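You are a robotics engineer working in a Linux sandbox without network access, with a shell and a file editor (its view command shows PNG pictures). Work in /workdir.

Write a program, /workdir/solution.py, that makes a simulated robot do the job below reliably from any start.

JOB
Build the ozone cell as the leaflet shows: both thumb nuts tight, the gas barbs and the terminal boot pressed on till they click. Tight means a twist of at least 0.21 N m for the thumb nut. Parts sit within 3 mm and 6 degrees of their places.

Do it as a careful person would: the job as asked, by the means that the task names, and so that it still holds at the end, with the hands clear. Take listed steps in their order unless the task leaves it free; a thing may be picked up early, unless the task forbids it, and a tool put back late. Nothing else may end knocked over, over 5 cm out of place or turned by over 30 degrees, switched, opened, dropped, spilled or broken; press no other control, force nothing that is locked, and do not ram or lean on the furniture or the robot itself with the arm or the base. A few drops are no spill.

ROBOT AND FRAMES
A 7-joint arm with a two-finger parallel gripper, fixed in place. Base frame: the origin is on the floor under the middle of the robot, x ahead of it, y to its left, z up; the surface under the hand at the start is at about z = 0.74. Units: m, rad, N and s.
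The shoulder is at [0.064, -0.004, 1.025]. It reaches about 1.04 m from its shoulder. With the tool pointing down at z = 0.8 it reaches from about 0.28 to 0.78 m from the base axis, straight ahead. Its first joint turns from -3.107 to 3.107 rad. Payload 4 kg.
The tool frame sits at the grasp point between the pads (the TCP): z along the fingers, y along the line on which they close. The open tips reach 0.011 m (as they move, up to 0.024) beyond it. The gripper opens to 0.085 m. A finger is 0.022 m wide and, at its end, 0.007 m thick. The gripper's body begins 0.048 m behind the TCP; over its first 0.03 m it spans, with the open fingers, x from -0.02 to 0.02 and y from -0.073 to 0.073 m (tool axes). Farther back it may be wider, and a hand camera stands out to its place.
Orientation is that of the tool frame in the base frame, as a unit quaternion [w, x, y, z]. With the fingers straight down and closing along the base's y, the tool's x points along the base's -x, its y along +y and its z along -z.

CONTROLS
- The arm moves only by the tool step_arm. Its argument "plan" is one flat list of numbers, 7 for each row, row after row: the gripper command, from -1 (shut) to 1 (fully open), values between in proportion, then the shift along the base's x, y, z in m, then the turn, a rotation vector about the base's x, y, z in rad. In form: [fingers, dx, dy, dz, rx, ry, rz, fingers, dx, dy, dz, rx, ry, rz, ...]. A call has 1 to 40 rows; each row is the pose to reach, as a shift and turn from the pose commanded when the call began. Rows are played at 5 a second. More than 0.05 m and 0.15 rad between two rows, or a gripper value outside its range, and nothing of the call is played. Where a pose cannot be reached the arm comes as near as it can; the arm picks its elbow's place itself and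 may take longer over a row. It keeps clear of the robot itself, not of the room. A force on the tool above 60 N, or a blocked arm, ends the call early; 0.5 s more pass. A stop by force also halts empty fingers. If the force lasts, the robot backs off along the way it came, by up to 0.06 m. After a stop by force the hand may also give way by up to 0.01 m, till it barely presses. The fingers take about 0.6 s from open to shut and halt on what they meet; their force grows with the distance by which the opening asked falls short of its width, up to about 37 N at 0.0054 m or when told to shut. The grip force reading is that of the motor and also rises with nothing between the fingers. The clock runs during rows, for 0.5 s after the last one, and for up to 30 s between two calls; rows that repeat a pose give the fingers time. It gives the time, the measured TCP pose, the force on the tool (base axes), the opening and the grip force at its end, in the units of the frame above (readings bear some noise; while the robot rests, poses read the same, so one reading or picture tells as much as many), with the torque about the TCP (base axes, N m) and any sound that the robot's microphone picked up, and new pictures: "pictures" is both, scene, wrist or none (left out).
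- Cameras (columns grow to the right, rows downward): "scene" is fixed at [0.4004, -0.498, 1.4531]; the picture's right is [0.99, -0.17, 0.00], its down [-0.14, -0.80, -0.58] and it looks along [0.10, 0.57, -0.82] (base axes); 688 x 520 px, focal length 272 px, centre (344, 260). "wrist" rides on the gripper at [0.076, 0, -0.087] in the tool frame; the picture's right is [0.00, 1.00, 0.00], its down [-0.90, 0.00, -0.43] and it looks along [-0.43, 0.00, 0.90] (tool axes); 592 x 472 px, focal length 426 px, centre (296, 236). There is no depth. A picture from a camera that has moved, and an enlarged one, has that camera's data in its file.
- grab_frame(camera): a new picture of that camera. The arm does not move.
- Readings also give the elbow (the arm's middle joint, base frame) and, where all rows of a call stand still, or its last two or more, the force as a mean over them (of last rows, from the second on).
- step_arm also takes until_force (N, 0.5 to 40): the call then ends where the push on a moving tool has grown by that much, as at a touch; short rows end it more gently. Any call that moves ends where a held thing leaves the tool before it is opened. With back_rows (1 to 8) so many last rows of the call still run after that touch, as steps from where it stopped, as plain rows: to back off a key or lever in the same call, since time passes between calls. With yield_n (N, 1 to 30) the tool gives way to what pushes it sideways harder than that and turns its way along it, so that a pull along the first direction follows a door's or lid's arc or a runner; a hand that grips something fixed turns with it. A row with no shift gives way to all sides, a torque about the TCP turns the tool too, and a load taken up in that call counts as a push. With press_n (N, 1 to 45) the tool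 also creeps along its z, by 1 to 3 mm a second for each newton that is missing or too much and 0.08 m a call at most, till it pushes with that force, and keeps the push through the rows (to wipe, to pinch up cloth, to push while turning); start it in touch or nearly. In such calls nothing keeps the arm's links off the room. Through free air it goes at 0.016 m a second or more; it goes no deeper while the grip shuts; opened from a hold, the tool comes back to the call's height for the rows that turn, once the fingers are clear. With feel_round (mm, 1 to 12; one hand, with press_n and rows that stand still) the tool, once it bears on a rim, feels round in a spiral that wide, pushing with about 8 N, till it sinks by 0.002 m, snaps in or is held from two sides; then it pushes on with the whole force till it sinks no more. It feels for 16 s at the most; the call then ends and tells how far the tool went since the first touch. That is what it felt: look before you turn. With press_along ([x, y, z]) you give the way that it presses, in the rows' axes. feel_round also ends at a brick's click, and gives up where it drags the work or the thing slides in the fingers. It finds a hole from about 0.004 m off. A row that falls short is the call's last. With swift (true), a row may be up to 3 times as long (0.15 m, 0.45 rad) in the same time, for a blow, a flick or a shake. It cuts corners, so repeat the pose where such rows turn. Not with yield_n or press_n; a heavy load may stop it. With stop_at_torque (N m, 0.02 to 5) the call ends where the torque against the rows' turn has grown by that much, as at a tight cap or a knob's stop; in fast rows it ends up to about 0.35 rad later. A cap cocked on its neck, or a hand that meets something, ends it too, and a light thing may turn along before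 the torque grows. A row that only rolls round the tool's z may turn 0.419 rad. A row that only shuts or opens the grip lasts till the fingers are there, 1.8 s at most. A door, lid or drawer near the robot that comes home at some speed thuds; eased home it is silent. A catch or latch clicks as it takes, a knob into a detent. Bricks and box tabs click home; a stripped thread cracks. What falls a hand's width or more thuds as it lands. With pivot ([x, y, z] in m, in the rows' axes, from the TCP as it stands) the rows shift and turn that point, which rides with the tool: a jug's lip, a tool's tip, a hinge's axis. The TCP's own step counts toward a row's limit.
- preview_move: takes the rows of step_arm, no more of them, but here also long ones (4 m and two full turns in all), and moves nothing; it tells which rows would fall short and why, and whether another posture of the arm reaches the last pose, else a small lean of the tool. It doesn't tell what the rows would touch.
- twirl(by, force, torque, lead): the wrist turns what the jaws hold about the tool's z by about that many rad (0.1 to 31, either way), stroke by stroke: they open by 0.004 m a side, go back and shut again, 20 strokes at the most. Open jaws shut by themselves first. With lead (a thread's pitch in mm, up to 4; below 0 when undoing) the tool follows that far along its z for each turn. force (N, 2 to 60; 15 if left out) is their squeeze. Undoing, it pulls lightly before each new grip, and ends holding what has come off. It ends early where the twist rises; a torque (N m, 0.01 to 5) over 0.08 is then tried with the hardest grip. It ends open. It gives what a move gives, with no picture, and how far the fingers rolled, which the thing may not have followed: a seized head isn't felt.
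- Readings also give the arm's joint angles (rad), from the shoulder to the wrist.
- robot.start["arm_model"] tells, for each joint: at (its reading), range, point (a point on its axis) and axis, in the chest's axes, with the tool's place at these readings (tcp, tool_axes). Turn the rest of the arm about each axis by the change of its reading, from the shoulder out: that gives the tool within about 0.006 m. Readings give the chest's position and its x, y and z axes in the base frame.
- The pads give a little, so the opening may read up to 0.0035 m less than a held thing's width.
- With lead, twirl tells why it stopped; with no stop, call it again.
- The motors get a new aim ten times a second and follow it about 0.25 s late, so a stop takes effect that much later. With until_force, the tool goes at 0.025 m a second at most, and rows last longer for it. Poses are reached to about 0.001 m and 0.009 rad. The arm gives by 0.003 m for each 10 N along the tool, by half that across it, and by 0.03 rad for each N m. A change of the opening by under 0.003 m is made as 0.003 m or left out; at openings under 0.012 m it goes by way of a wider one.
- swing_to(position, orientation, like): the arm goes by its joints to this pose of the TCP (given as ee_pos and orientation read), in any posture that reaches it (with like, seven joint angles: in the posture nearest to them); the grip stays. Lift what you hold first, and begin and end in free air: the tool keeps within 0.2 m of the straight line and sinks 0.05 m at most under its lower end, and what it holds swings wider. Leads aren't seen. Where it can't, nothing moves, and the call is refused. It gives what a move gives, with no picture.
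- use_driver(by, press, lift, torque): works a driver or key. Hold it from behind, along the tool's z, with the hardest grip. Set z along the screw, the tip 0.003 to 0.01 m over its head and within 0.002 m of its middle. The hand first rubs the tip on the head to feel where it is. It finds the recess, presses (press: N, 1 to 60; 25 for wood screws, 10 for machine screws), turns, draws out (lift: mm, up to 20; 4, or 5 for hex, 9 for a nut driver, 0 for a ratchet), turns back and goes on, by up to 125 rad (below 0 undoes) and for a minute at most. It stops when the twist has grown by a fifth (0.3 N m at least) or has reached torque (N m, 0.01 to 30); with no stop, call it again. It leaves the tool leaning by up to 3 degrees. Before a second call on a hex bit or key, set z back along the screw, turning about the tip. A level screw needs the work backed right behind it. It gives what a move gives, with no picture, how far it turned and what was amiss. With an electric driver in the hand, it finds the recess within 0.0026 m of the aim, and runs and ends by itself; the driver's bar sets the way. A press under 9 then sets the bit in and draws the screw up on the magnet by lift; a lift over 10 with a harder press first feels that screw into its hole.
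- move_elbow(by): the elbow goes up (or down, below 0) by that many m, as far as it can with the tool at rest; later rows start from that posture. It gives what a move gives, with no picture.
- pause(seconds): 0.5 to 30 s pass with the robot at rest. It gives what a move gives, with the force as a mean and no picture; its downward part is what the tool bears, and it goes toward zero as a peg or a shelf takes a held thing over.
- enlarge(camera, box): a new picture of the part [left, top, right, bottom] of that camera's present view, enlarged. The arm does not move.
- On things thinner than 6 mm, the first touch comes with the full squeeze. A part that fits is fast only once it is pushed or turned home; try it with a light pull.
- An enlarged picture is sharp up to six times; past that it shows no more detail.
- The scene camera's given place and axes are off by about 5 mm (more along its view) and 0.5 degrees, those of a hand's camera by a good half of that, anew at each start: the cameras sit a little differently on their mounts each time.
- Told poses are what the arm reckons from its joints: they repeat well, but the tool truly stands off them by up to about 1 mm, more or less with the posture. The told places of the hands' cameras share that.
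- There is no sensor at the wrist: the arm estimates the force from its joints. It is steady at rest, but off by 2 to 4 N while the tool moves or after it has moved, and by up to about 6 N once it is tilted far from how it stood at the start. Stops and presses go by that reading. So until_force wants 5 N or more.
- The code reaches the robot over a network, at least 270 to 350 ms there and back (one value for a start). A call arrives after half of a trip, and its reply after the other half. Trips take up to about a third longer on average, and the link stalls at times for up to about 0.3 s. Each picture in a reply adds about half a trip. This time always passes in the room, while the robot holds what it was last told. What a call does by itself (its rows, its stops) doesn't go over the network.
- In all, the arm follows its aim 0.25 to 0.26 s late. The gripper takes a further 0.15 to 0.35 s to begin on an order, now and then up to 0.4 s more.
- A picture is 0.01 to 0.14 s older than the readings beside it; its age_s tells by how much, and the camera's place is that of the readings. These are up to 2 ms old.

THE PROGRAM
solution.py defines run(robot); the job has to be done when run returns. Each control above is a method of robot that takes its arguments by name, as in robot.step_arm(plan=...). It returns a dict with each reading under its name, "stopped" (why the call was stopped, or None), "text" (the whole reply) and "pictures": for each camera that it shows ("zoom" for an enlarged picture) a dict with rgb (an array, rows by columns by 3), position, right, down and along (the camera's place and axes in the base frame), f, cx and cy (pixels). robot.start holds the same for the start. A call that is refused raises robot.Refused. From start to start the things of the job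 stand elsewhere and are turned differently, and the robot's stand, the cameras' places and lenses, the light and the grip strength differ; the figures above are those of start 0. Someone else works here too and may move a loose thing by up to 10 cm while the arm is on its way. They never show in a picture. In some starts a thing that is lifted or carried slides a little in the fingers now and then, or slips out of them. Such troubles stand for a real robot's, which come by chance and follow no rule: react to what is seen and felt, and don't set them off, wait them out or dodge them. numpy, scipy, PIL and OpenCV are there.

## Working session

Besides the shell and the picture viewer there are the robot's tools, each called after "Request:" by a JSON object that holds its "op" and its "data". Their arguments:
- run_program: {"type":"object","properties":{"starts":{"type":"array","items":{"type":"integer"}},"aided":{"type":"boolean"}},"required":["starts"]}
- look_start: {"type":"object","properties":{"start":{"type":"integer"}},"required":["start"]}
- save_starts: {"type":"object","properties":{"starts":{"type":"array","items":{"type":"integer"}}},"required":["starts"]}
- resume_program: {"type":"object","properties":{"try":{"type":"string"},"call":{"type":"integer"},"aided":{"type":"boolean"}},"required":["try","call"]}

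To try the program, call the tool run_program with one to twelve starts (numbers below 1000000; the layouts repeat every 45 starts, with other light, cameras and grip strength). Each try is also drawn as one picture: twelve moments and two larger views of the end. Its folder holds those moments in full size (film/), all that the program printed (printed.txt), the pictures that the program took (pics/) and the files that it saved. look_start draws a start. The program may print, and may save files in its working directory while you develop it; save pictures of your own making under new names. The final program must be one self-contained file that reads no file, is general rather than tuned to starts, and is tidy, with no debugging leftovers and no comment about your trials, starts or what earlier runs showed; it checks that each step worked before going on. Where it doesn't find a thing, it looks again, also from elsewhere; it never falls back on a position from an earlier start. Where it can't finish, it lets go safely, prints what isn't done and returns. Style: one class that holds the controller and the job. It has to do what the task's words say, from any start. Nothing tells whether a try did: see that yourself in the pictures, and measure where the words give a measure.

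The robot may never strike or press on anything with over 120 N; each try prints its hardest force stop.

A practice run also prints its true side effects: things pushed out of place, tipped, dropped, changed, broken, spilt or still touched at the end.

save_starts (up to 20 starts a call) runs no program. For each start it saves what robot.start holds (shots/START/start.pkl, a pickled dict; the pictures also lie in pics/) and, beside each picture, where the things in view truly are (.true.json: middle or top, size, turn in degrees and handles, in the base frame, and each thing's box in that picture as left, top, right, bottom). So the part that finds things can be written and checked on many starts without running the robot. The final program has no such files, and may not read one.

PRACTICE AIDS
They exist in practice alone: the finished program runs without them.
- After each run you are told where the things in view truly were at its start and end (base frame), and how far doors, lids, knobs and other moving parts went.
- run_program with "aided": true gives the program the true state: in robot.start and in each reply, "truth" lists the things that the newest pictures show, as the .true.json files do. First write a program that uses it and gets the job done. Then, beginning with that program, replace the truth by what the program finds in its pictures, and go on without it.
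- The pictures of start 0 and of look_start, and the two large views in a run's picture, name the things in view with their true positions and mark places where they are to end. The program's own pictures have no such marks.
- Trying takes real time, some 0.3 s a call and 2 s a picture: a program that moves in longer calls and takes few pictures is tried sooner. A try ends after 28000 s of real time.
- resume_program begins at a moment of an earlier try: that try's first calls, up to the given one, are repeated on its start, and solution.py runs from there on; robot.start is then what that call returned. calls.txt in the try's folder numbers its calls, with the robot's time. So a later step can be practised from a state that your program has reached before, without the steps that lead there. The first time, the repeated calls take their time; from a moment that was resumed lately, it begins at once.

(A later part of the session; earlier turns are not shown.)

```bash
cd /workdir; ls; wc -l src/*.py; cat build.sh
```

```text
__pycache__
build.sh
cell.py
dev
pics
runs
shots
solution.py
src
start0
  247 src/00_head.py
   20 src/10_init.py
   48 src/20_camera.py
  153 src/30_edges.py
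  151 src/40_find.py
  158 src/50_arm.py
  135 src/60_world.py
  136 src/70_plan.py
   96 src/80_job.py
  233 src/85_set.py
 1377 total
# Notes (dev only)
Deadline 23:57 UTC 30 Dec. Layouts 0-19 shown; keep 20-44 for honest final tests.
#!/bin/bash
cd /workdir; cat src/*.py > cell.py; cp cell.py solution.py
if [ -n "$1" ]; then cat "$@" >> solution.py; fi
python3 -m py_compile solution.py
```

```bash
cd /workdir; cat src/00_head.py src/10_init.py src/20_camera.py
```

```text
"""Builds the ozone cell of the leaflet: stack, head, thumb nuts, boot, barbs and fan.

Every part has a simple solid model. Parts are found by colour and outline in the hand camera's
pictures, and located by fitting the model's edges. The same models keep the hand clear of things.
Poses are 4 x 4 matrices in the base frame; model sizes are in mm, everything else is in m and rad.
"""
from functools import lru_cache
from itertools import product
from operator import itemgetter
from types import SimpleNamespace

import cv2
import numpy as np
from scipy.spatial.transform import Rotation

MM = 0.001
TABLE = 0.74
SHOULDER = np.array([0.06, 0.0, 1.025])
UPPER_ARM, FOREARM, HAND = 0.4208, 0.3143, 0.3096
JOINT_LIMITS = np.array([3.05, 2.2, 3.05, 2.53, 3.05, 2.04, 3.05])
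JOINT_STRIDES = np.array([0.05, 0.05, 1, 0.07, 0.1, 0.1, 0.15])
OPEN = 0.085
PLAY = 0.008  # by so much the fingers open wider than what they pass
HOVER = 0.1
LEANS = (0, 0.17, -0.17, 0.35, -0.35, 0.52, -0.52, 0.7, -0.7, 0.85, 1.0)
NUDGES = [(0, 0)] + [(r * np.cos(2.4 * k), r * np.sin(2.4 * k)) for k, r in enumerate(np.linspace(0.5, 1.3, 7) * MM)]
RADII, BEARINGS = np.arange(0.3, 1.1, 0.01), np.arange(-1.3, 1.3, 0.015)
FINGERS_DOWN = np.diag([1.0, -1.0, -1.0, 1.0])
first, second = itemgetter(0), itemgetter(1)


def pose(shift=(0, 0, 0), turn=(0, 0, 0)):
    matrix = np.eye(4)
    matrix[:3, :3] = Rotation.from_rotvec(np.array(turn, float)).as_matrix()
    matrix[:3, 3] = shift
    return matrix


def spin(angle):
    cos, sin = np.cos(angle), np.sin(angle)
    return np.array([[cos, -sin, 0, 0], [sin, cos, 0, 0], [0, 0, 1, 0], [0, 0, 0, 1]])


def pitch(angle):
    cos, sin = np.cos(angle), np.sin(angle)
    return np.array([[cos, 0, sin, 0], [0, 1, 0, 0], [-sin, 0, cos, 0], [0, 0, 0, 1]])


def lifted(matrix, height):
    return pose((0, 0, height)) @ matrix


def carry(matrix, points):
    return np.asarray(points, float) @ matrix[:3, :3].T + matrix[:3, 3]


def turn_between(start, end):
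    return Rotation.from_matrix(end[:3, :3] @ start[:3, :3].T).as_rotvec()


def hand_pose(at, heading, lean, roll=0.0):
    """The tool pointing down, its camera toward the heading; a lean swings the fingers that way."""
    return pose(at, (0, 0, heading)) @ pose(turn=(roll, 0, 0)) @ pitch(-lean) @ FINGERS_DOWN


def wrapped(angle):
    return (angle + np.pi) % (2 * np.pi) - np.pi


def polar(point):
    """How far from the shoulder's axis a point lies, and in which direction."""
    x, y = point[0] - SHOULDER[0], point[1] - SHOULDER[1]
    return np.hypot(x, y), np.arctan2(y, x)


def around(radius, bearing, height):
    x, y = SHOULDER[0] + radius * np.cos(bearing), SHOULDER[1] + radius * np.sin(bearing)
    return np.array([x, y, height + 0 * x])


def gap(one, other):
    """The distance between two poses, seen from above."""
    return float(np.linalg.norm(one[:2, 3] - other[:2, 3]))


def cells(points):
    """The indices of points in the maps of the table, which are laid out by radius and bearing."""
    return tuple(np.searchsorted(grid, values).clip(0, len(grid) - 1)
                 for grid, values in zip((RADII, BEARINGS), polar(np.transpose(points))))


def unit(vectors):
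    return vectors / (np.linalg.norm(vectors, axis=-1, keepdims=True) + 1e-12)


def lathe(profile, x=0, y=0):
    """The cones (x, y, z0, z1, r0, r1) of a turned profile of (radius, height) corners."""
    return [(x, y, z0, z1, r0, r1) for (r0, z0), (r1, z1) in zip(profile, profile[1:]) if z1 > z0]


def skin(model, pitch):
    """Points all over a model's surface."""
    def steps(low, high):
        return np.linspace(low, high, 2 + int(abs(high - low) / pitch))

    points = []
    for x, y, z0, z1, r0, r1 in model.cones:
        rims = [(np.interp(z, (z0, z1), (r0, r1)), z) for z in steps(z0, z1)] + [(r, z1) for r in steps(0, r1)[:-1]]
        points += [(x + r * np.cos(a), y + r * np.sin(a), z) for r, z in rims
                   for a in np.linspace(0, 2 * np.pi, 4 + int(8 * r / pitch), endpoint=False)]
    for box in model.boxes:
        grid = np.stack(np.meshgrid(*(steps(*side) for side in box)), axis=-1).reshape(-1, 3)
        points += list(grid[(grid[..., None] == box).any((1, 2))])
    return np.array(points)


def shape(cones=(), boxes=(), rims=(), bore=()):
    """A model of cones, boxes (x0, x1, y0, y1, z0, z1), rims of holes (x, y, z, radius) and a bore's profile."""
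    rims = np.reshape([*rims, *((0, 0, z, r) for r, z in bore)], (-1, 4)) * MM
    cones, bore = np.reshape(cones, (-1, 6)) * MM, np.reshape(bore, (-1, 2)) * MM
    boxes = np.sort(np.reshape(boxes, (-1, 3, 2)), axis=2) * MM
    angles = np.linspace(0, 2 * np.pi, 20, endpoint=False)
    hulls = [np.array([(x + r * np.cos(a), y + r * np.sin(a), z) for z, r in ((z0, r0), (z1, r1)) for a in angles])
             for x, y, z0, z1, r0, r1 in cones]
    hulls += [np.array([(x, y, z) for x in box[0] for y in box[1] for z in box[2]]) for box in boxes]
    corners = np.vstack(hulls)
    middle = (corners.min(0) + corners.max(0)) / 2
    return SimpleNamespace(cones=cones, boxes=boxes, rims=rims, bore=bore, hulls=hulls, corners=corners,
                           middle=middle, radius=np.linalg.norm(corners - middle, axis=1).max())


def ring(outer, inner, height, chamfer):
    return shape(lathe([(outer, 0), (outer, height)]),
                 bore=[(inner + chamfer, 0), (inner, chamfer), (inner, height - chamfer), (inner + chamfer, height)])


def tip_reach(width):
    """How far the fingertips stand beyond the tool's frame at an opening."""
    return float(np.interp(width, (0.015, 0.038, 0.056, 0.07, 0.085), (0.024, 0.0226, 0.02, 0.0162, 0.011)))


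def fingertip(tool, width):
    """The two ends of the fingertips' edge at an opening, the lower one first, and where the tips bear on a level."""
    ends = carry(tool, [(side * 0.011, 0, tip_reach(width)) for side in (1, -1)])
    low, high = sorted(ends, key=lambda end: end[2])
    bearing = low + (high - low) * min(0.5, 0.0016 / (high[2] - low[2] + 1e-9))
    return low, high, np.array([*bearing[:2], low[2]])


@lru_cache(maxsize=64)
def fingers(width):
    """The model of the fingers and their links at an opening."""
    jaw, tip = width / 2 / MM, tip_reach(width) / MM
    return shape(boxes=[box for s in (-1, 1) for box in (
        (-11, 11, s * jaw, s * (jaw + 7.3), tip - 38, tip), (-11, 11, s * jaw, s * (jaw + 12), tip - 38, tip - 14),
        (-17, 17, s * jaw, s * (jaw + 30), tip - 62, tip - 36))])


# The hand's body with the wrist, and its camera, in the tool's frame.
BODY = shape(lathe([(47, -360), (47, -150), (40, -150), (40, -80)]),
             [(-20, 20, -66, 66, -100, -48), (-54, -30, -20, 20, -140, -85), (35, 80, -10, 10, -135, -105),
              (40, 90, -48, 48, -182, -140)])
CAMERA = shape(boxes=[(66, 108, -22, 22, -125, -82)])
BODY_SKIN = np.vstack([skin(BODY, 0.025), skin(CAMERA, 0.025)])

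# The cell's frame lies on the table under the electrode: x along the posts, y toward the fan.
POST = [(6.95, 20), (6.95, 121), (3.85, 121), (3.85, 156.3), (3, 157.4)]
ELECTRODE = [(8, 20), (8, 136), (6.5, 138), (3.4, 138), (3.4, 149.7), (2.4, 152)]
COLLAR = [(10, 16), (10, 20.5)]
SHAPES = {
    'base': shape(lathe(POST, -68) + lathe(POST, 68) + lathe(ELECTRODE),
                  [(-89.5, 89.5, -49.5, 79.5, 0, 20)] + [box for s in (-1, 1) for box in (
                      (31 * s, 36 * s, 48, 72, 20, 44), (22 * s, 31 * s, 48, 51.7, 20, 44),
                      (22 * s, 31 * s, 68.3, 72, 20, 44))]),
    'seal': shape(lathe([(16.9, 0), (16.9, 8)]), rims=[(0, 0, 8, 8.45)]),
    'tube': ring(12, 8.5, 84, 0),
    'disc': ring(27.9, 12.6, 10, 1.2),
    'spacer': ring(18.9, 12.6, 8, 1.2),
    'nut': shape(lathe([(8, 0), (8, 5), (14.6, 5), (14.6, 14)]), rims=[(0, 0, 14, 4.2)]),
    'head': shape(lathe(COLLAR, -33) + lathe(COLLAR, 33), [(-86, 86, -22, 22, 0, 16)],
                  [(0, 0, 16, 8.5), (-68, 0, 16, 4.5), (68, 0, 16, 4.5), (-33, 0, 20.5, 5.4), (33, 0, 20.5, 5.4)]),
    'barb': shape(lathe([(3.1, 0), (4, 1.5), (4, 12), (7.9, 12), (7.9, 21), (3.5, 21), (3.5, 25), (4.5, 25), (3.5, 30),
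                         (4.5, 30), (3.5, 35), (4.5, 35), (3.5, 40)]), rims=[(0, 0, 40, 2.2)]),
    'boot': shape(lathe([(9.7, 0), (10.1, 21), (5.8, 28)]), rims=[(0, 0, 0, 5)]),
    'fan': shape(boxes=[(-7.5, 7.5, -30, 30, 0, 60)]),
    'block': shape(boxes=[(-85, 85, -25, 25, 0, 24)]),
}
SKINS = {kind: skin(model, 0.004) for kind, model in SHAPES.items()}

# How each thing may rest on the table, and how many turns about the vertical then look the same.
# A thing that lies on its side points its lower end along x.
ON_SIDE = (0, -np.pi / 2, 0)
ROUND = 24
RESTS = {(kind, 'upright'): (np.eye(4), ROUND) for kind in ('seal', 'tube', 'disc', 'spacer', 'nut', 'boot')}
RESTS.update({(kind, 'upright'): (np.eye(4), 2) for kind in ('head', 'fan', 'block')})
RESTS.update({('base', 'upright'): (np.eye(4), 1),
              ('barb', 'lying'): (pose((0.020, 0, 0.008), ON_SIDE), 1),
              ('boot', 'lying'): (pose((0.014, 0, 0.010), ON_SIDE), 1),
              ('tube', 'lying'): (pose((0.042, 0, 0.012), ON_SIDE), 2),
              ('fan', 'lying'): (pose((0.030, 0, 0.0075), ON_SIDE), 4)})

# The least and most redness, blueness and brightness of each thing: logarithms, relative to the mat.
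COLOURS = {
    'seal': ((0.5, -0.05, -1.8), (2.5, 0.5, 0.4)),
    'boot': ((0.28, -1.8, -1.0), (1.6, -0.03, 0.6)),
    'nut': ((0.1, -1.4, -1.0), (0.62, 0.16, 1.2)),
    'block': ((0.2, -0.7, -0.6), (0.7, 0.05, 0.8)),
    'disc': ((0.08, 0.02, -2.5), (0.34, 0.34, -0.25)),
    'fan': ((0.05, 0.0, -2.5), (0.34, 0.32, -0.08)),
    'spacer': ((0.08, -0.02, -0.2), (0.32, 0.28, 1.2)),
    'tube': ((0.08, -0.12, -0.6), (0.34, 0.2, 1.0)),
    'barb': ((0.06, -0.05, -0.8), (0.34, 0.28, 1.0)),
    'head': ((0.08, 0.1, -0.8), (0.3, 0.38, 0.5)),
    'base': ((0.1, 0.04, -0.7), (0.32, 0.28, 0.8)),
}
MIRRORED = {'barb': 0.16}  # the share of a shiny thing that takes on the mat's colour


def part(width, cover, push, tamp, leeway):
    """How a part is handled.

    width: between the pads; cover: the height above its foot down to which the fingers reach; push: the hardest
    push on it, in N; tamp: the opening at which the fingertips bear on its top; leeway: how high it may seem to sit."""
    return SimpleNamespace(width=width * MM, cover=cover * MM, push=push, tamp=tamp * MM, leeway=leeway * MM)


PARTS = {'seal': part(34, 1.8, 42, 20, 2), 'tube': part(24, 62, 30, 19, 5), 'disc': part(56, 2, 12, 30, 3),
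         'spacer': part(38, 1.8, 12, 29, 4.5), 'head': part(44, 3, 25, 22, 2), 'nut': part(29, 7, 5, 14, 2.5),
         'boot': part(20, 6.5, 48, 0, 2), 'barb': part(9, 24, 50, 0, 2), 'fan': part(60, 42, 15, 0, 2.5)}
RINGS = ('disc', 'spacer')
CLICKING = ('boot', 'barb')
THREAD_PITCH, NUT_TORQUE, NUT_GRIP_HEIGHT = 1.25, 0.3, TABLE + 0.1465


def step(kind, foot, clear, bite, guide='base'):
    """A part's place in the cell, the heights at which its foot clears its seat and enters it, and what guides it."""
    place = pose(np.array(foot) * MM, (0, 0, np.pi / 2 if kind == 'fan' else 0))
    height, clear, bite = TABLE + np.array([foot[2], clear, bite]) * MM
    return SimpleNamespace(kind=kind, place=place, height=height, clear=clear, bite=bite, guide=guide)


STEPS = [step('seal', (0, 0, 20), 158, 138), step('tube', (0, 0, 28), 158, 138),
         *(step(('disc', 'spacer')[k % 2], (0, 0, 28 + 9 * k + k % 2), 158, 112, 'tube') for k in range(9)),
         step('seal', (0, 0, 112), 158, 138), step('head', (0, 0, 121), 158, 144.5),
         step('nut', (-68, 0, 137), 158, 158), step('nut', (68, 0, 137), 158, 158),
         step('boot', (0, 0, 138), 152, 152), step('barb', (-33, 0, 130), 146, 142, 'head'),
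         step('barb', (33, 0, 130), 146, 142, 'head'), step('fan', (0, 60, 20), 60, 44)]


class OzoneCell:
    """The controller and the job."""

    def __init__(self, robot):
        self.robot = robot
        self.drift = np.eye(4)  # from the arm's readings to the frame of the hand camera's told places
        self.clicks = 0
        self.note(robot.start)
        self.on_hand = np.linalg.inv(self.tool) @ self.told_pose(robot.start['pictures']['wrist'])
        self.mount = np.eye(4)  # how the hand camera truly sits, relative to its told place
        self.aim = self.tool  # the pose last commanded
        self.grip = OPEN  # the opening last commanded
        self.things = []  # what lies about on the mat
        self.built = []  # the base and the parts on it, with their places in the cell's frame
        self.cell = None
        self.held = None  # the part in the hand, with its pose in the tool's frame
        self.clutter = np.zeros((len(RADII), len(BEARINGS)))  # heights of the things that have no model
        self.bare = np.zeros(self.clutter.shape, bool)  # where there is mat to put a thing on

    # ------------------------------------------------------------------ the hand camera

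    def look(self):
        """A new picture of the hand camera. Once calibrated, the arm's readings are brought in line with its place."""
        picture = self.robot.grab_frame(camera='wrist')['pictures']['wrist']
        if self.built:
            shift = pose(picture['position'] - carry(self.tool, self.on_hand[:3, 3]))
            self.drift, self.aim, self.tool = shift @ self.drift, shift @ self.aim, shift @ self.tool
        return self.prepare(picture, self.tool, self.width)

    @staticmethod
    def told_pose(picture):
        told = pose(picture['position'])
        told[:3, :3] = Rotation.from_matrix(np.c_[picture['right'], picture['down'], picture['along']]).as_matrix()
        return told

    def prepare(self, picture, tool, width):
        rgb = np.asarray(picture['rgb'])
        smooth = cv2.GaussianBlur(rgb.astype(np.float32), (0, 0), 0.7)
        smooth -= 0.5 * smooth.mean(2, keepdims=True)
        grain = np.median(np.linalg.norm(smooth[:, 2:] - smooth[:, :-2], axis=2))
        return SimpleNamespace(rgb=rgb, smooth=smooth, grain=max(1.2, 1.2 * grain), maps=None, f=picture['f'],
                               centre=np.array([picture['cx'], picture['cy']]) - 0.5, told=self.told_pose(picture),
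                               tool=tool, screens=[(fingers(width), tool), (BODY, tool)])

    def camera(self, view):
        return view.told @ self.mount

    def project(self, view, points):
        camera = self.camera(view)
        local = (np.asarray(points) - camera[:3, 3]) @ camera[:3, :3]
        return view.centre + view.f * local[..., :2] / np.maximum(local[..., 2:], 0.005)

    def on_level(self, view, pixels, height):
        """Where the rays through pixels meet a level plane."""
        camera = self.camera(view)
        flat = (np.asarray(pixels, float) - view.centre) / view.f
        rays = flat @ camera[:3, :2].T + camera[:3, 2]
        return camera[:3, 3] + rays * (height - camera[2, 3]) / np.minimum(rays[..., 2:], -0.01)

    def silhouette(self, view, model, where, corner=(0, 0), size=None):
        """The pixels that a model covers, in the whole picture or in a window of it."""
        mask = np.zeros(view.rgb.shape[:2] if size is None else size, np.uint8)
        for hull in model.hulls:
            pixels = (self.project(view, carry(where, hull)) - corner).clip(-2e4, 2e4)
            cv2.fillConvexPoly(mask, cv2.convexHull(np.round(pixels * 8).astype(np.int32)), 1, shift=3)
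        return mask
```

```bash
cd /workdir; cat src/30_edges.py src/40_find.py
```

```text
    # ------------------------------------------------------------------ fitting models to pictures

    @staticmethod
    def distance(model, where, points):
        """The signed distance of points from a model that stands at a pose."""
        x, y, z = np.moveaxis(carry(np.linalg.inv(where), points), -1, 0).astype(np.float32, order='C')
        solids = [(np.sqrt((x - x0) ** 2 + (y - y0) ** 2) - r0 - (r1 - r0) * ((z - z0) / (z1 - z0)).clip(0, 1),
                   np.maximum(z0 - z, z - z1)) for x0, y0, z0, z1, r0, r1 in model.cones.tolist()]
        solids += [[np.maximum(low - value, value - high) for value, (low, high) in zip((x, y, z), box)]
                   for box in model.boxes.tolist()]
        nearest = np.min([np.sqrt(sum(out.clip(0) ** 2 for out in solid)) + np.max(solid, axis=0).clip(None, 0)
                          for solid in solids], axis=0)
        return np.maximum(nearest, np.interp(z, *model.bore.T[::-1]) - np.hypot(x, y)) if len(model.bore) else nearest

    def outline(self, view, model, where, screens=()):
        """Points on the model's edges that the view can see, and their tangents, in the model's frame."""
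        eye = carry(np.linalg.inv(where), self.camera(view)[:3, 3])
        circles, lines = {tuple(rim) for rim in model.rims}, []
        for x, y, z0, z1, r0, r1 in model.cones:
            circles |= {(x, y, z0, r0), (x, y, z1, r1)}
            away = np.hypot(eye[0] - x, eye[1] - y)
            width = r0 + (r1 - r0) * (eye[2] - z0) / (z1 - z0)
            if abs(width) < away:
                for angle in np.arctan2(eye[1] - y, eye[0] - x) + np.array([-1, 1]) * np.arccos(width / away):
                    lines.append([(x + r * np.cos(angle), y + r * np.sin(angle), z) for z, r in ((z0, r0), (z1, r1))])
        for corners in model.hulls[len(model.cones):]:
            lines += [corners[[i, i + bit]] for bit in (1, 2, 4) for i in range(8) if not i & bit]
        points, tangents = [], []
        for x, y, z, r in sorted(circles):
            angles = np.linspace(0, 2 * np.pi, int(500 * r ** 0.5), endpoint=False)
            points.append(np.c_[x + r * np.cos(angles), y + r * np.sin(angles), np.full(len(angles), z)])
            tangents.append(np.c_[-np.sin(angles), np.cos(angles), 0 * angles])
        for start, end in np.array(lines).reshape(-1, 2, 3):
            count = max(2, int(110 * np.linalg.norm(end - start) ** 0.5))
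            points.append(start + np.outer((np.arange(count) + 1) / (count + 1), end - start))
            tangents.append(np.tile(unit(end - start), (count, 1)))
        points, tangents = np.vstack(points), np.vstack(tangents)
        pixels = self.project(view, carry(where, points))
        seen = np.all((pixels > 5) & (pixels < np.array(view.rgb.shape[1::-1]) - 6), axis=1)
        seen &= np.linalg.norm(np.cross(unit(eye - points), tangents), axis=1) > 0.2
        steps = np.cumsum(np.minimum(0.0005 * 1.15 ** np.arange(60), 0.005))
        for other, at in [(model, where), *screens]:
            doubt = seen.copy()
            if other is not model:
                u, v = np.round(pixels[seen]).astype(int).T
                doubt[seen] = cv2.dilate(self.silhouette(view, other, at), np.ones((7, 7)))[v, u] > 0
            rays = carry(where, points[doubt, None] + unit(eye - points[doubt])[:, None] * steps[:, None])
            seen[doubt] = self.distance(other, at, rays).min(1) > (-0.00012 if other is model else 0.0008)
        return points[seen], tangents[seen]

    def normals(self, view, where, points, tangents):
        """The pixels of edge points, and the directions across the edges there."""
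        pixels = self.project(view, carry(where, points))
        along = unit(self.project(view, carry(where, points + 1e-4 * tangents)) - pixels)
        return pixels, along[:, ::-1] * [-1, 1]

    @staticmethod
    def match(view, pixels, normals, reach):
        """For each pixel: how far along its normal the likeliest edge lies, and whether there is one."""
        offsets = np.arange(-reach - 1.5, reach + 1.6, 0.5)
        grid = pixels[:, None] + normals[:, None] * offsets[:, None]
        strip = sum(cv2.remap(view.smooth, (grid + side * normals[:, None, ::-1] * [-1, 1]).astype(np.float32), None,
                              cv2.INTER_CUBIC, borderMode=cv2.BORDER_REPLICATE) for side in (-1, 0, 1)) / 3
        slope = np.linalg.norm(strip[:, 2:] - strip[:, :-2], axis=2)
        before, here, after = slope[:, :-2], slope[:, 1:-1], slope[:, 2:]
        merit = np.sqrt(here) * np.exp(-(offsets[2:-2] / reach) ** 2)
        merit *= (here >= before) & (here > after) & (here > view.grain)
        best = np.arange(len(pixels)), merit.argmax(1)
        fine = 0.25 * (before[best] - after[best]) / np.minimum(before[best] - 2 * here[best] + after[best], -1e-6)
        return offsets[2:-2][best[1]] + fine.clip(-0.5, 0.5), merit[best] > 0

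    @staticmethod
    def nudged(model, where, twist, axes):
        """The pose after a shift and a turn about the model's middle, both given in some axes."""
        middle = carry(where, model.middle)
        return pose(middle + axes @ twist[:3], axes @ twist[3:]) @ pose(-middle) @ where

    def fit(self, views, model, where, spread, axes=np.eye(3), screens=(), reach=4.0, calibrate=False):
        """Moves a model onto the edges in the views; returns its pose and the share of its edges found.

        spread tells how far the pose may be off: shifts and turns along the axes. To calibrate is to
        correct the hand camera's mount as well."""
        spread = np.r_[np.maximum(spread, 1e-7), np.repeat([0.004, 0.008], 3) if calibrate else []]
        moved, support = np.zeros(len(spread)), 0.0
        for step, radius in enumerate(np.maximum(reach * 0.75 ** np.arange(9), 1.5)):
            if step % 4 == 0:
                edges = [self.outline(view, model, where, [*screens, *view.screens]) for view in views]
            rows, misses, found = [], [], []
            for view, (points, tangents) in zip(views, edges):
                if len(points) < 12:
                    continue
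                pixels, normals = self.normals(view, where, points, tangents)
                miss, there = self.match(view, pixels, normals, round(2 * radius) / 2)
                camera, world = self.camera(view), carry(where, points)
                local = (world - camera[:3, 3]) @ camera[:3, :3]
                pull = np.c_[normals, -(normals * local[:, :2]).sum(1) / local[:, 2]] * view.f / local[:, 2:]
                push = pull @ camera[:3, :3].T
                row = [push @ axes, np.cross(world - carry(where, model.middle), push) @ axes]
                rows.append(np.hstack(row + ([-pull, -np.cross(local, pull)] if calibrate else [])))
                misses.append(miss)
                found.append(there)
            if not rows:
                return where, 0.0
            rows, misses, found = np.vstack(rows), np.concatenate(misses), np.concatenate(found)
            change = np.zeros(len(spread))
            for _ in range(4):
                left = misses - rows @ change
                weight = found / (1 + (left / (0.3 * radius)) ** 2) ** 2 * min(1.0, 150 * len(views) / len(rows))
                change = np.linalg.solve(rows.T @ (weight[:, None] * rows) + np.diag(spread ** -2),
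                                         rows.T @ (weight * misses) - moved / spread ** 2)
            moved += change
            where = self.nudged(model, where, change[:6], axes)
            if calibrate:
                self.mount = self.mount @ pose(change[6:9], change[9:])
            support = float(np.mean(found * np.exp(-(misses - rows @ change) ** 2)))
        return where, support

    def seek(self, view, model, where, spread, axes=np.eye(3), screens=()):
        """Like fit, for a pose that may be far off: first tries many poses within the spread."""
        spread = np.asarray(spread, float)
        points, tangents = self.outline(view, model, where, [*screens, *view.screens])
        if len(points) < 12:
            return where, 0.0
        points, tangents = (values[::1 + len(points) // 250] for values in (points, tangents))
        normals = self.normals(view, where, points, tangents)[1]
        middle = carry(where, model.middle)
        arms = carry(where, points) - middle
        dice = np.random.default_rng(0)
        twists = np.vstack([np.zeros(6), dice.normal(size=(5000, 6)) * spread])
        for blur, shrink in ((2, 0.25), (1, 0.1), (0, 0)):
            turns = Rotation.from_rotvec(twists[:, 3:] @ axes.T).as_matrix()
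            pixels = self.project(view, middle + (twists[:, :3] @ axes.T)[:, None] + arms @ turns.transpose(0, 2, 1))
            merit = self.edge_merit(view, pixels, normals, blur)
            merit -= 0.004 * ((twists / np.maximum(spread, 1e-7)) ** 2).sum(1)
            best = twists[np.argsort(-merit)[:25]]
            twists = np.vstack([best, np.repeat(best, 60, axis=0) + dice.normal(size=(1500, 6)) * spread * shrink])
        starts = (where, self.nudged(model, where, best[0], axes))
        return max((self.fit([view], model, start, spread, axes, screens, 3.0) for start in starts), key=second)

    @staticmethod
    def edge_merit(view, pixels, normals, blur):
        """For each row of pixels: how clearly edges with the given normals pass by, within 0, 1 or 2 pixels."""
        if view.maps is None:
            dx, dy = (cv2.Sobel(view.smooth, cv2.CV_32F, k, 1 - k, scale=1 / 8) for k in (1, 0))
            slopes = [np.linalg.norm(dx * np.float32(np.cos(a)) + dy * np.float32(np.sin(a)), axis=2)
                      for a in np.arange(8) * np.pi / 8]
            sharp = [np.tanh((slopes[k] - slopes[k - 4]).clip(0) / (2.5 * view.grain)) for k in range(8)]
            view.maps = [np.array([cv2.blur(cv2.dilate(one, np.ones((size, size))), (size, size)) for one in sharp])
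                         for size in (1, 3, 5)]
        sectors = np.round(np.arctan2(normals[:, 1], normals[:, 0]) * 8 / np.pi).astype(int) % 8
        u, v = (np.round(pixels[..., k]).clip(0, view.rgb.shape[1 - k] - 1).astype(int) for k in (0, 1))
        return view.maps[blur][sectors, v, u].mean(1)

    # ------------------------------------------------------------------ finding things on the mat

    def segment(self, view, screens):
        """Sets the view's colours relative to the mat, and its masks of the mat and of the hand."""
        logs = np.log(cv2.GaussianBlur(view.rgb.astype(np.float32), (0, 0), 0.8) + 8)
        tint = logs[..., [0, 2, 1]] - logs[..., 1:2] * np.float32([1, 1, 0])
        red, blue = tint[..., 0], tint[..., 1]
        green = (red < -0.1) & (red + blue < -0.17) & (blue > red - 0.12) & (blue < 0.05)
        view.tint = tint - (np.median(tint[green], axis=0) if green.mean() > 0.02 else np.float32([-0.22, -0.16, 5]))
        red, blue = view.tint[..., 0], view.tint[..., 1]
        view.hidden = cv2.dilate(sum(self.silhouette(view, *one) for one in [*view.screens, *screens]), np.ones((11, 11))) > 0
        view.mat = (0.8 * red + 0.6 * blue < 0.125) & (np.abs(0.6 * red - 0.8 * blue) < 0.13) & ~view.hidden

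    @staticmethod
    def blobs(view):
        """The contours of patches that aren't mat, as a whole and split up by their colours."""
        red, blue, light = np.moveaxis(view.tint, 2, 0)
        other = ~view.mat & ~view.hidden
        grey = other & (red < 0.36) & (blue > red - 0.27)
        masks = (other, other & ~grey, other & (red > 0.62), grey, grey & (light < -0.35), grey & (light > -0.1),
                 cv2.morphologyEx(grey.astype(np.uint8), cv2.MORPH_OPEN, np.ones((17, 17))))
        for mask in masks:
            mask = cv2.morphologyEx(mask.astype(np.uint8), cv2.MORPH_CLOSE, np.ones((3, 3)))
            contours, family = cv2.findContours(mask, cv2.RETR_CCOMP, cv2.CHAIN_APPROX_NONE)
            yield from (one for k, one in enumerate(contours) if family[0, k, 3] < 0 and cv2.contourArea(one) > 60)

    @staticmethod
    def thing(kind, rest, stand):
        """A thing at rest; its stand is the level frame under its middle."""
        return SimpleNamespace(kind=kind, rest=rest, stand=stand, pose=stand @ RESTS[kind, rest][0], score=0.0, range=1.0)

    def guesses(self, view, contour, kinds, least):
        """The things whose colour and silhouette suit a patch."""
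        left, top, wide, high = cv2.boundingRect(contour)
        corner, size = (left - wide // 2, top - high // 2), (2 * high, 2 * wide)
        patch = cv2.drawContours(np.zeros(size, np.uint8), [contour - corner], 0, 1, -1)
        v, u = np.add(np.nonzero(patch), np.array(corner)[::-1, None])
        colour = np.median(view.tint[v, u][~view.mat[v, u]], axis=0)
        for (kind, rest), (_, fold) in RESTS.items():
            model = SHAPES[kind]
            if kind not in kinds or np.any(colour < COLOURS[kind][0]) or np.any(colour > COLOURS[kind][1]):
                continue
            height = TABLE + carry(RESTS[kind, rest][0], model.hulls[-1 if kind != 'base' else -7]).mean(0)[2]
            _, sides, slant = cv2.minAreaRect(np.float32(self.on_level(view, contour[:, 0], height)[:, :2] / MM))
            if not 0.4 < np.hypot(*sides) * MM / (2 * model.radius) < 1.7:
                continue
            aim, tried = self.on_level(view, (u.mean(), v.mean()), height), []
            apart = 10 if (kind, rest) == ('fan', 'upright') else 90
            for yaw in [0] if fold == ROUND else np.radians(slant + np.arange(0, 360 / fold, apart)):
                stand = pose((*aim[:2], TABLE), (0, 0, yaw))
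                for _ in range(3):
                    guess = self.thing(kind, rest, stand)
                    drawn = self.silhouette(view, model, guess.pose, corner, size)
                    mass = cv2.moments(drawn)
                    middle = np.array([mass['m10'], mass['m01']]) / max(mass['m00'], 1) + corner
                    stand = pose(aim - self.on_level(view, middle, height)) @ stand
                guess.score = (drawn & patch).sum() / (drawn | patch).sum() + MIRRORED.get(kind, 0)
                tried.append(guess)
            tried.sort(key=lambda one: -one.score)
            yield from (one for one in tried[:2] if one.score > max(least, tried[0].score - 0.15))

    def settle(self, view, thing):
        """The thing, fitted to the view as it rests, with a score for how well it fits."""
        model, (resting, fold) = SHAPES[thing.kind], RESTS[thing.kind, thing.rest]
        spread = (0.004, 0.004, 0.0005, 0, 0, 0 if fold == ROUND else 0.1)
        away = np.linalg.norm(self.camera(view)[:3, 3] - thing.pose[:3, 3])
        where, support = (self.seek(view, model, thing.pose, spread) if away < 0.4 and fold < ROUND
                          else self.fit([view], model, thing.pose, spread))
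        fitted = self.thing(thing.kind, thing.rest, where @ np.linalg.inv(resting))
        fitted.score, fitted.range = support + thing.score, away
        return fitted

    def overlap(self, one, other):
        """Whether two things can't both be there."""
        if gap(one.stand, other.stand) > SHAPES[one.kind].radius + SHAPES[other.kind].radius:
            return False
        return gap(one.stand, other.stand) < 0.012 or any(
            self.distance(SHAPES[a.kind], a.pose, carry(b.pose, SKINS[b.kind])).min() < -0.0035
            for a, b in ((one, other), (other, one)))

    def spot(self, view, screens=(), kinds=(*PARTS, 'block')):
        """The things that a view shows on the mat."""
        self.segment(view, screens)
        whole = np.pad(~view.hidden[3:-3, 3:-3], 3)
        guesses = [one for contour in self.blobs(view) for one in self.guesses(view, contour, kinds, 0.62)
                   if one.kind != 'barb' or whole[contour[:, 0, 1], contour[:, 0, 0]].all()]
        tried, fits = [], []
        for guess in sorted(guesses, key=lambda one: -one.score):
            if any(guess.kind == one.kind and np.abs(guess.pose - one.pose).max() < 0.1
                   and gap(guess.stand, one.stand) < 0.003 for one in tried):
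                continue
            tried.append(guess)
            inside = self.silhouette(view, SHAPES[guess.kind], guess.pose)
            border = cv2.dilate(inside, np.ones((11, 11))) > cv2.dilate(inside, np.ones((5, 5)))
            if view.mat[border].sum() > 0.5 * (border & ~view.hidden).sum() > 0.25 * border.sum():
                fits.append(self.settle(view, guess))
        found = []
        for one in sorted(fits, key=lambda one: -one.score):
            if one.score > 1.4 - MIRRORED.get(one.kind, 0) and not any(self.overlap(one, other) for other in found):
                found.append(one)
        return found

    def level_under(self, point, without=None):
        """The height of the mat, or of a low thing on it, at a place."""
        points = self.obstacles(without)
        under = (np.linalg.norm(points[:, :2] - point[:2], axis=1) < 0.004) & (points[:, 2] < TABLE + 0.026)
        return points[under, 2].max(initial=TABLE)

    def make_out(self, view, thing):
        """A thing that may lie on or lean against others, as its edges and colour show it near a guess; else None."""
        model, (resting, fold) = SHAPES[thing.kind], RESTS[thing.kind, thing.rest]
        screens, yaw = self.assembly() + self.load(), 0 if fold == ROUND else 0.12
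        level = pose((*thing.stand[:2, 3], self.level_under(thing.stand[:3, 3], thing)),
                     (0, 0, np.arctan2(*thing.stand[1::-1, 0]))) @ resting
        flat = self.seek(view, model, level, (0.003, 0.003, 0.0003, 0, 0, yaw), screens=screens)
        leaning = self.seek(view, model, thing.pose, (0.003, 0.003, 0.005, 0.2, 0.2, yaw), screens=screens)
        where, support = leaning if leaning[1] > flat[1] + 0.12 else flat
        shown, whole = (len(self.outline(view, model, where, some)[0]) for some in (screens + view.screens, ()))
        coloured = cv2.inRange(view.tint, *COLOURS[thing.kind])[self.silhouette(view, model, where) > 0]
        points = carry(where, SKINS[thing.kind])
        sunk = min(points[:, 2].min() - TABLE, *(self.distance(*one, points).min() for one in self.assembly()))
        if support < 0.62 or shown < 0.55 * whole or np.mean(coloured > 0) < 0.3 or sunk < -0.004:
            return None
        found = self.thing(thing.kind, thing.rest, where @ np.linalg.inv(resting))
        found.score, found.range = support + 0.6, np.linalg.norm(self.camera(view)[:3, 3] - where[:3, 3])
        return found

    def scan(self, view, kind):
        """Searches a view from above for the edges of an unknown part that doesn't lie free on the mat."""
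        pixels = np.argwhere(cv2.blur(cv2.inRange(view.tint, *COLOURS[kind]), (25, 25))[::3, ::3] > 25)[:, ::-1] * 3
        ground = self.on_level(view, pixels, TABLE + 0.02)
        worth = self.bare[cells(ground)]
        for old in self.things:
            worth &= np.linalg.norm(ground[:, :2] - old.stand[:2, 3], axis=1) > SHAPES[old.kind].radius * (old.kind != 'block')
        pixels, peaks = pixels[worth], []
        for (name, rest), (resting, fold) in RESTS.items():
            top = TABLE + 0.01 + carry(resting, SHAPES[name].corners)[:, 2].max()
            for yaw in np.arange(0, 2 * np.pi / fold, 0.27) if name == kind and len(pixels) else ():
                where = pose((*self.on_level(view, view.centre, top)[:2], TABLE + 0.01), (0, 0, yaw)) @ resting
                edges, normals = self.normals(view, where, *self.outline(view, SHAPES[kind], where))
                few = slice(None, None, 1 + len(edges) // 70)
                merit = self.edge_merit(view, pixels[:, None] + edges[few] - view.centre, normals[few], 2)
                for _ in range(6):
                    best = pixels[merit.argmax()]
                    peaks.append((merit.max(), pose((*self.on_level(view, best, top)[:2], TABLE + 0.01), (0, 0, yaw)), rest))
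                    merit[np.abs(pixels - best).max(1) < 12] = 0
        found = [self.make_out(view, self.thing(kind, rest, stand)) for _, stand, rest in sorted(peaks, key=first)[-8:]]
        found = [one for one in found if one and self.bare[cells(one.stand[:3, 3])]
                 and not any(self.overlap(one, old) for old in self.things)]
        return sorted(found, key=lambda one: -one.score)[:1]
```

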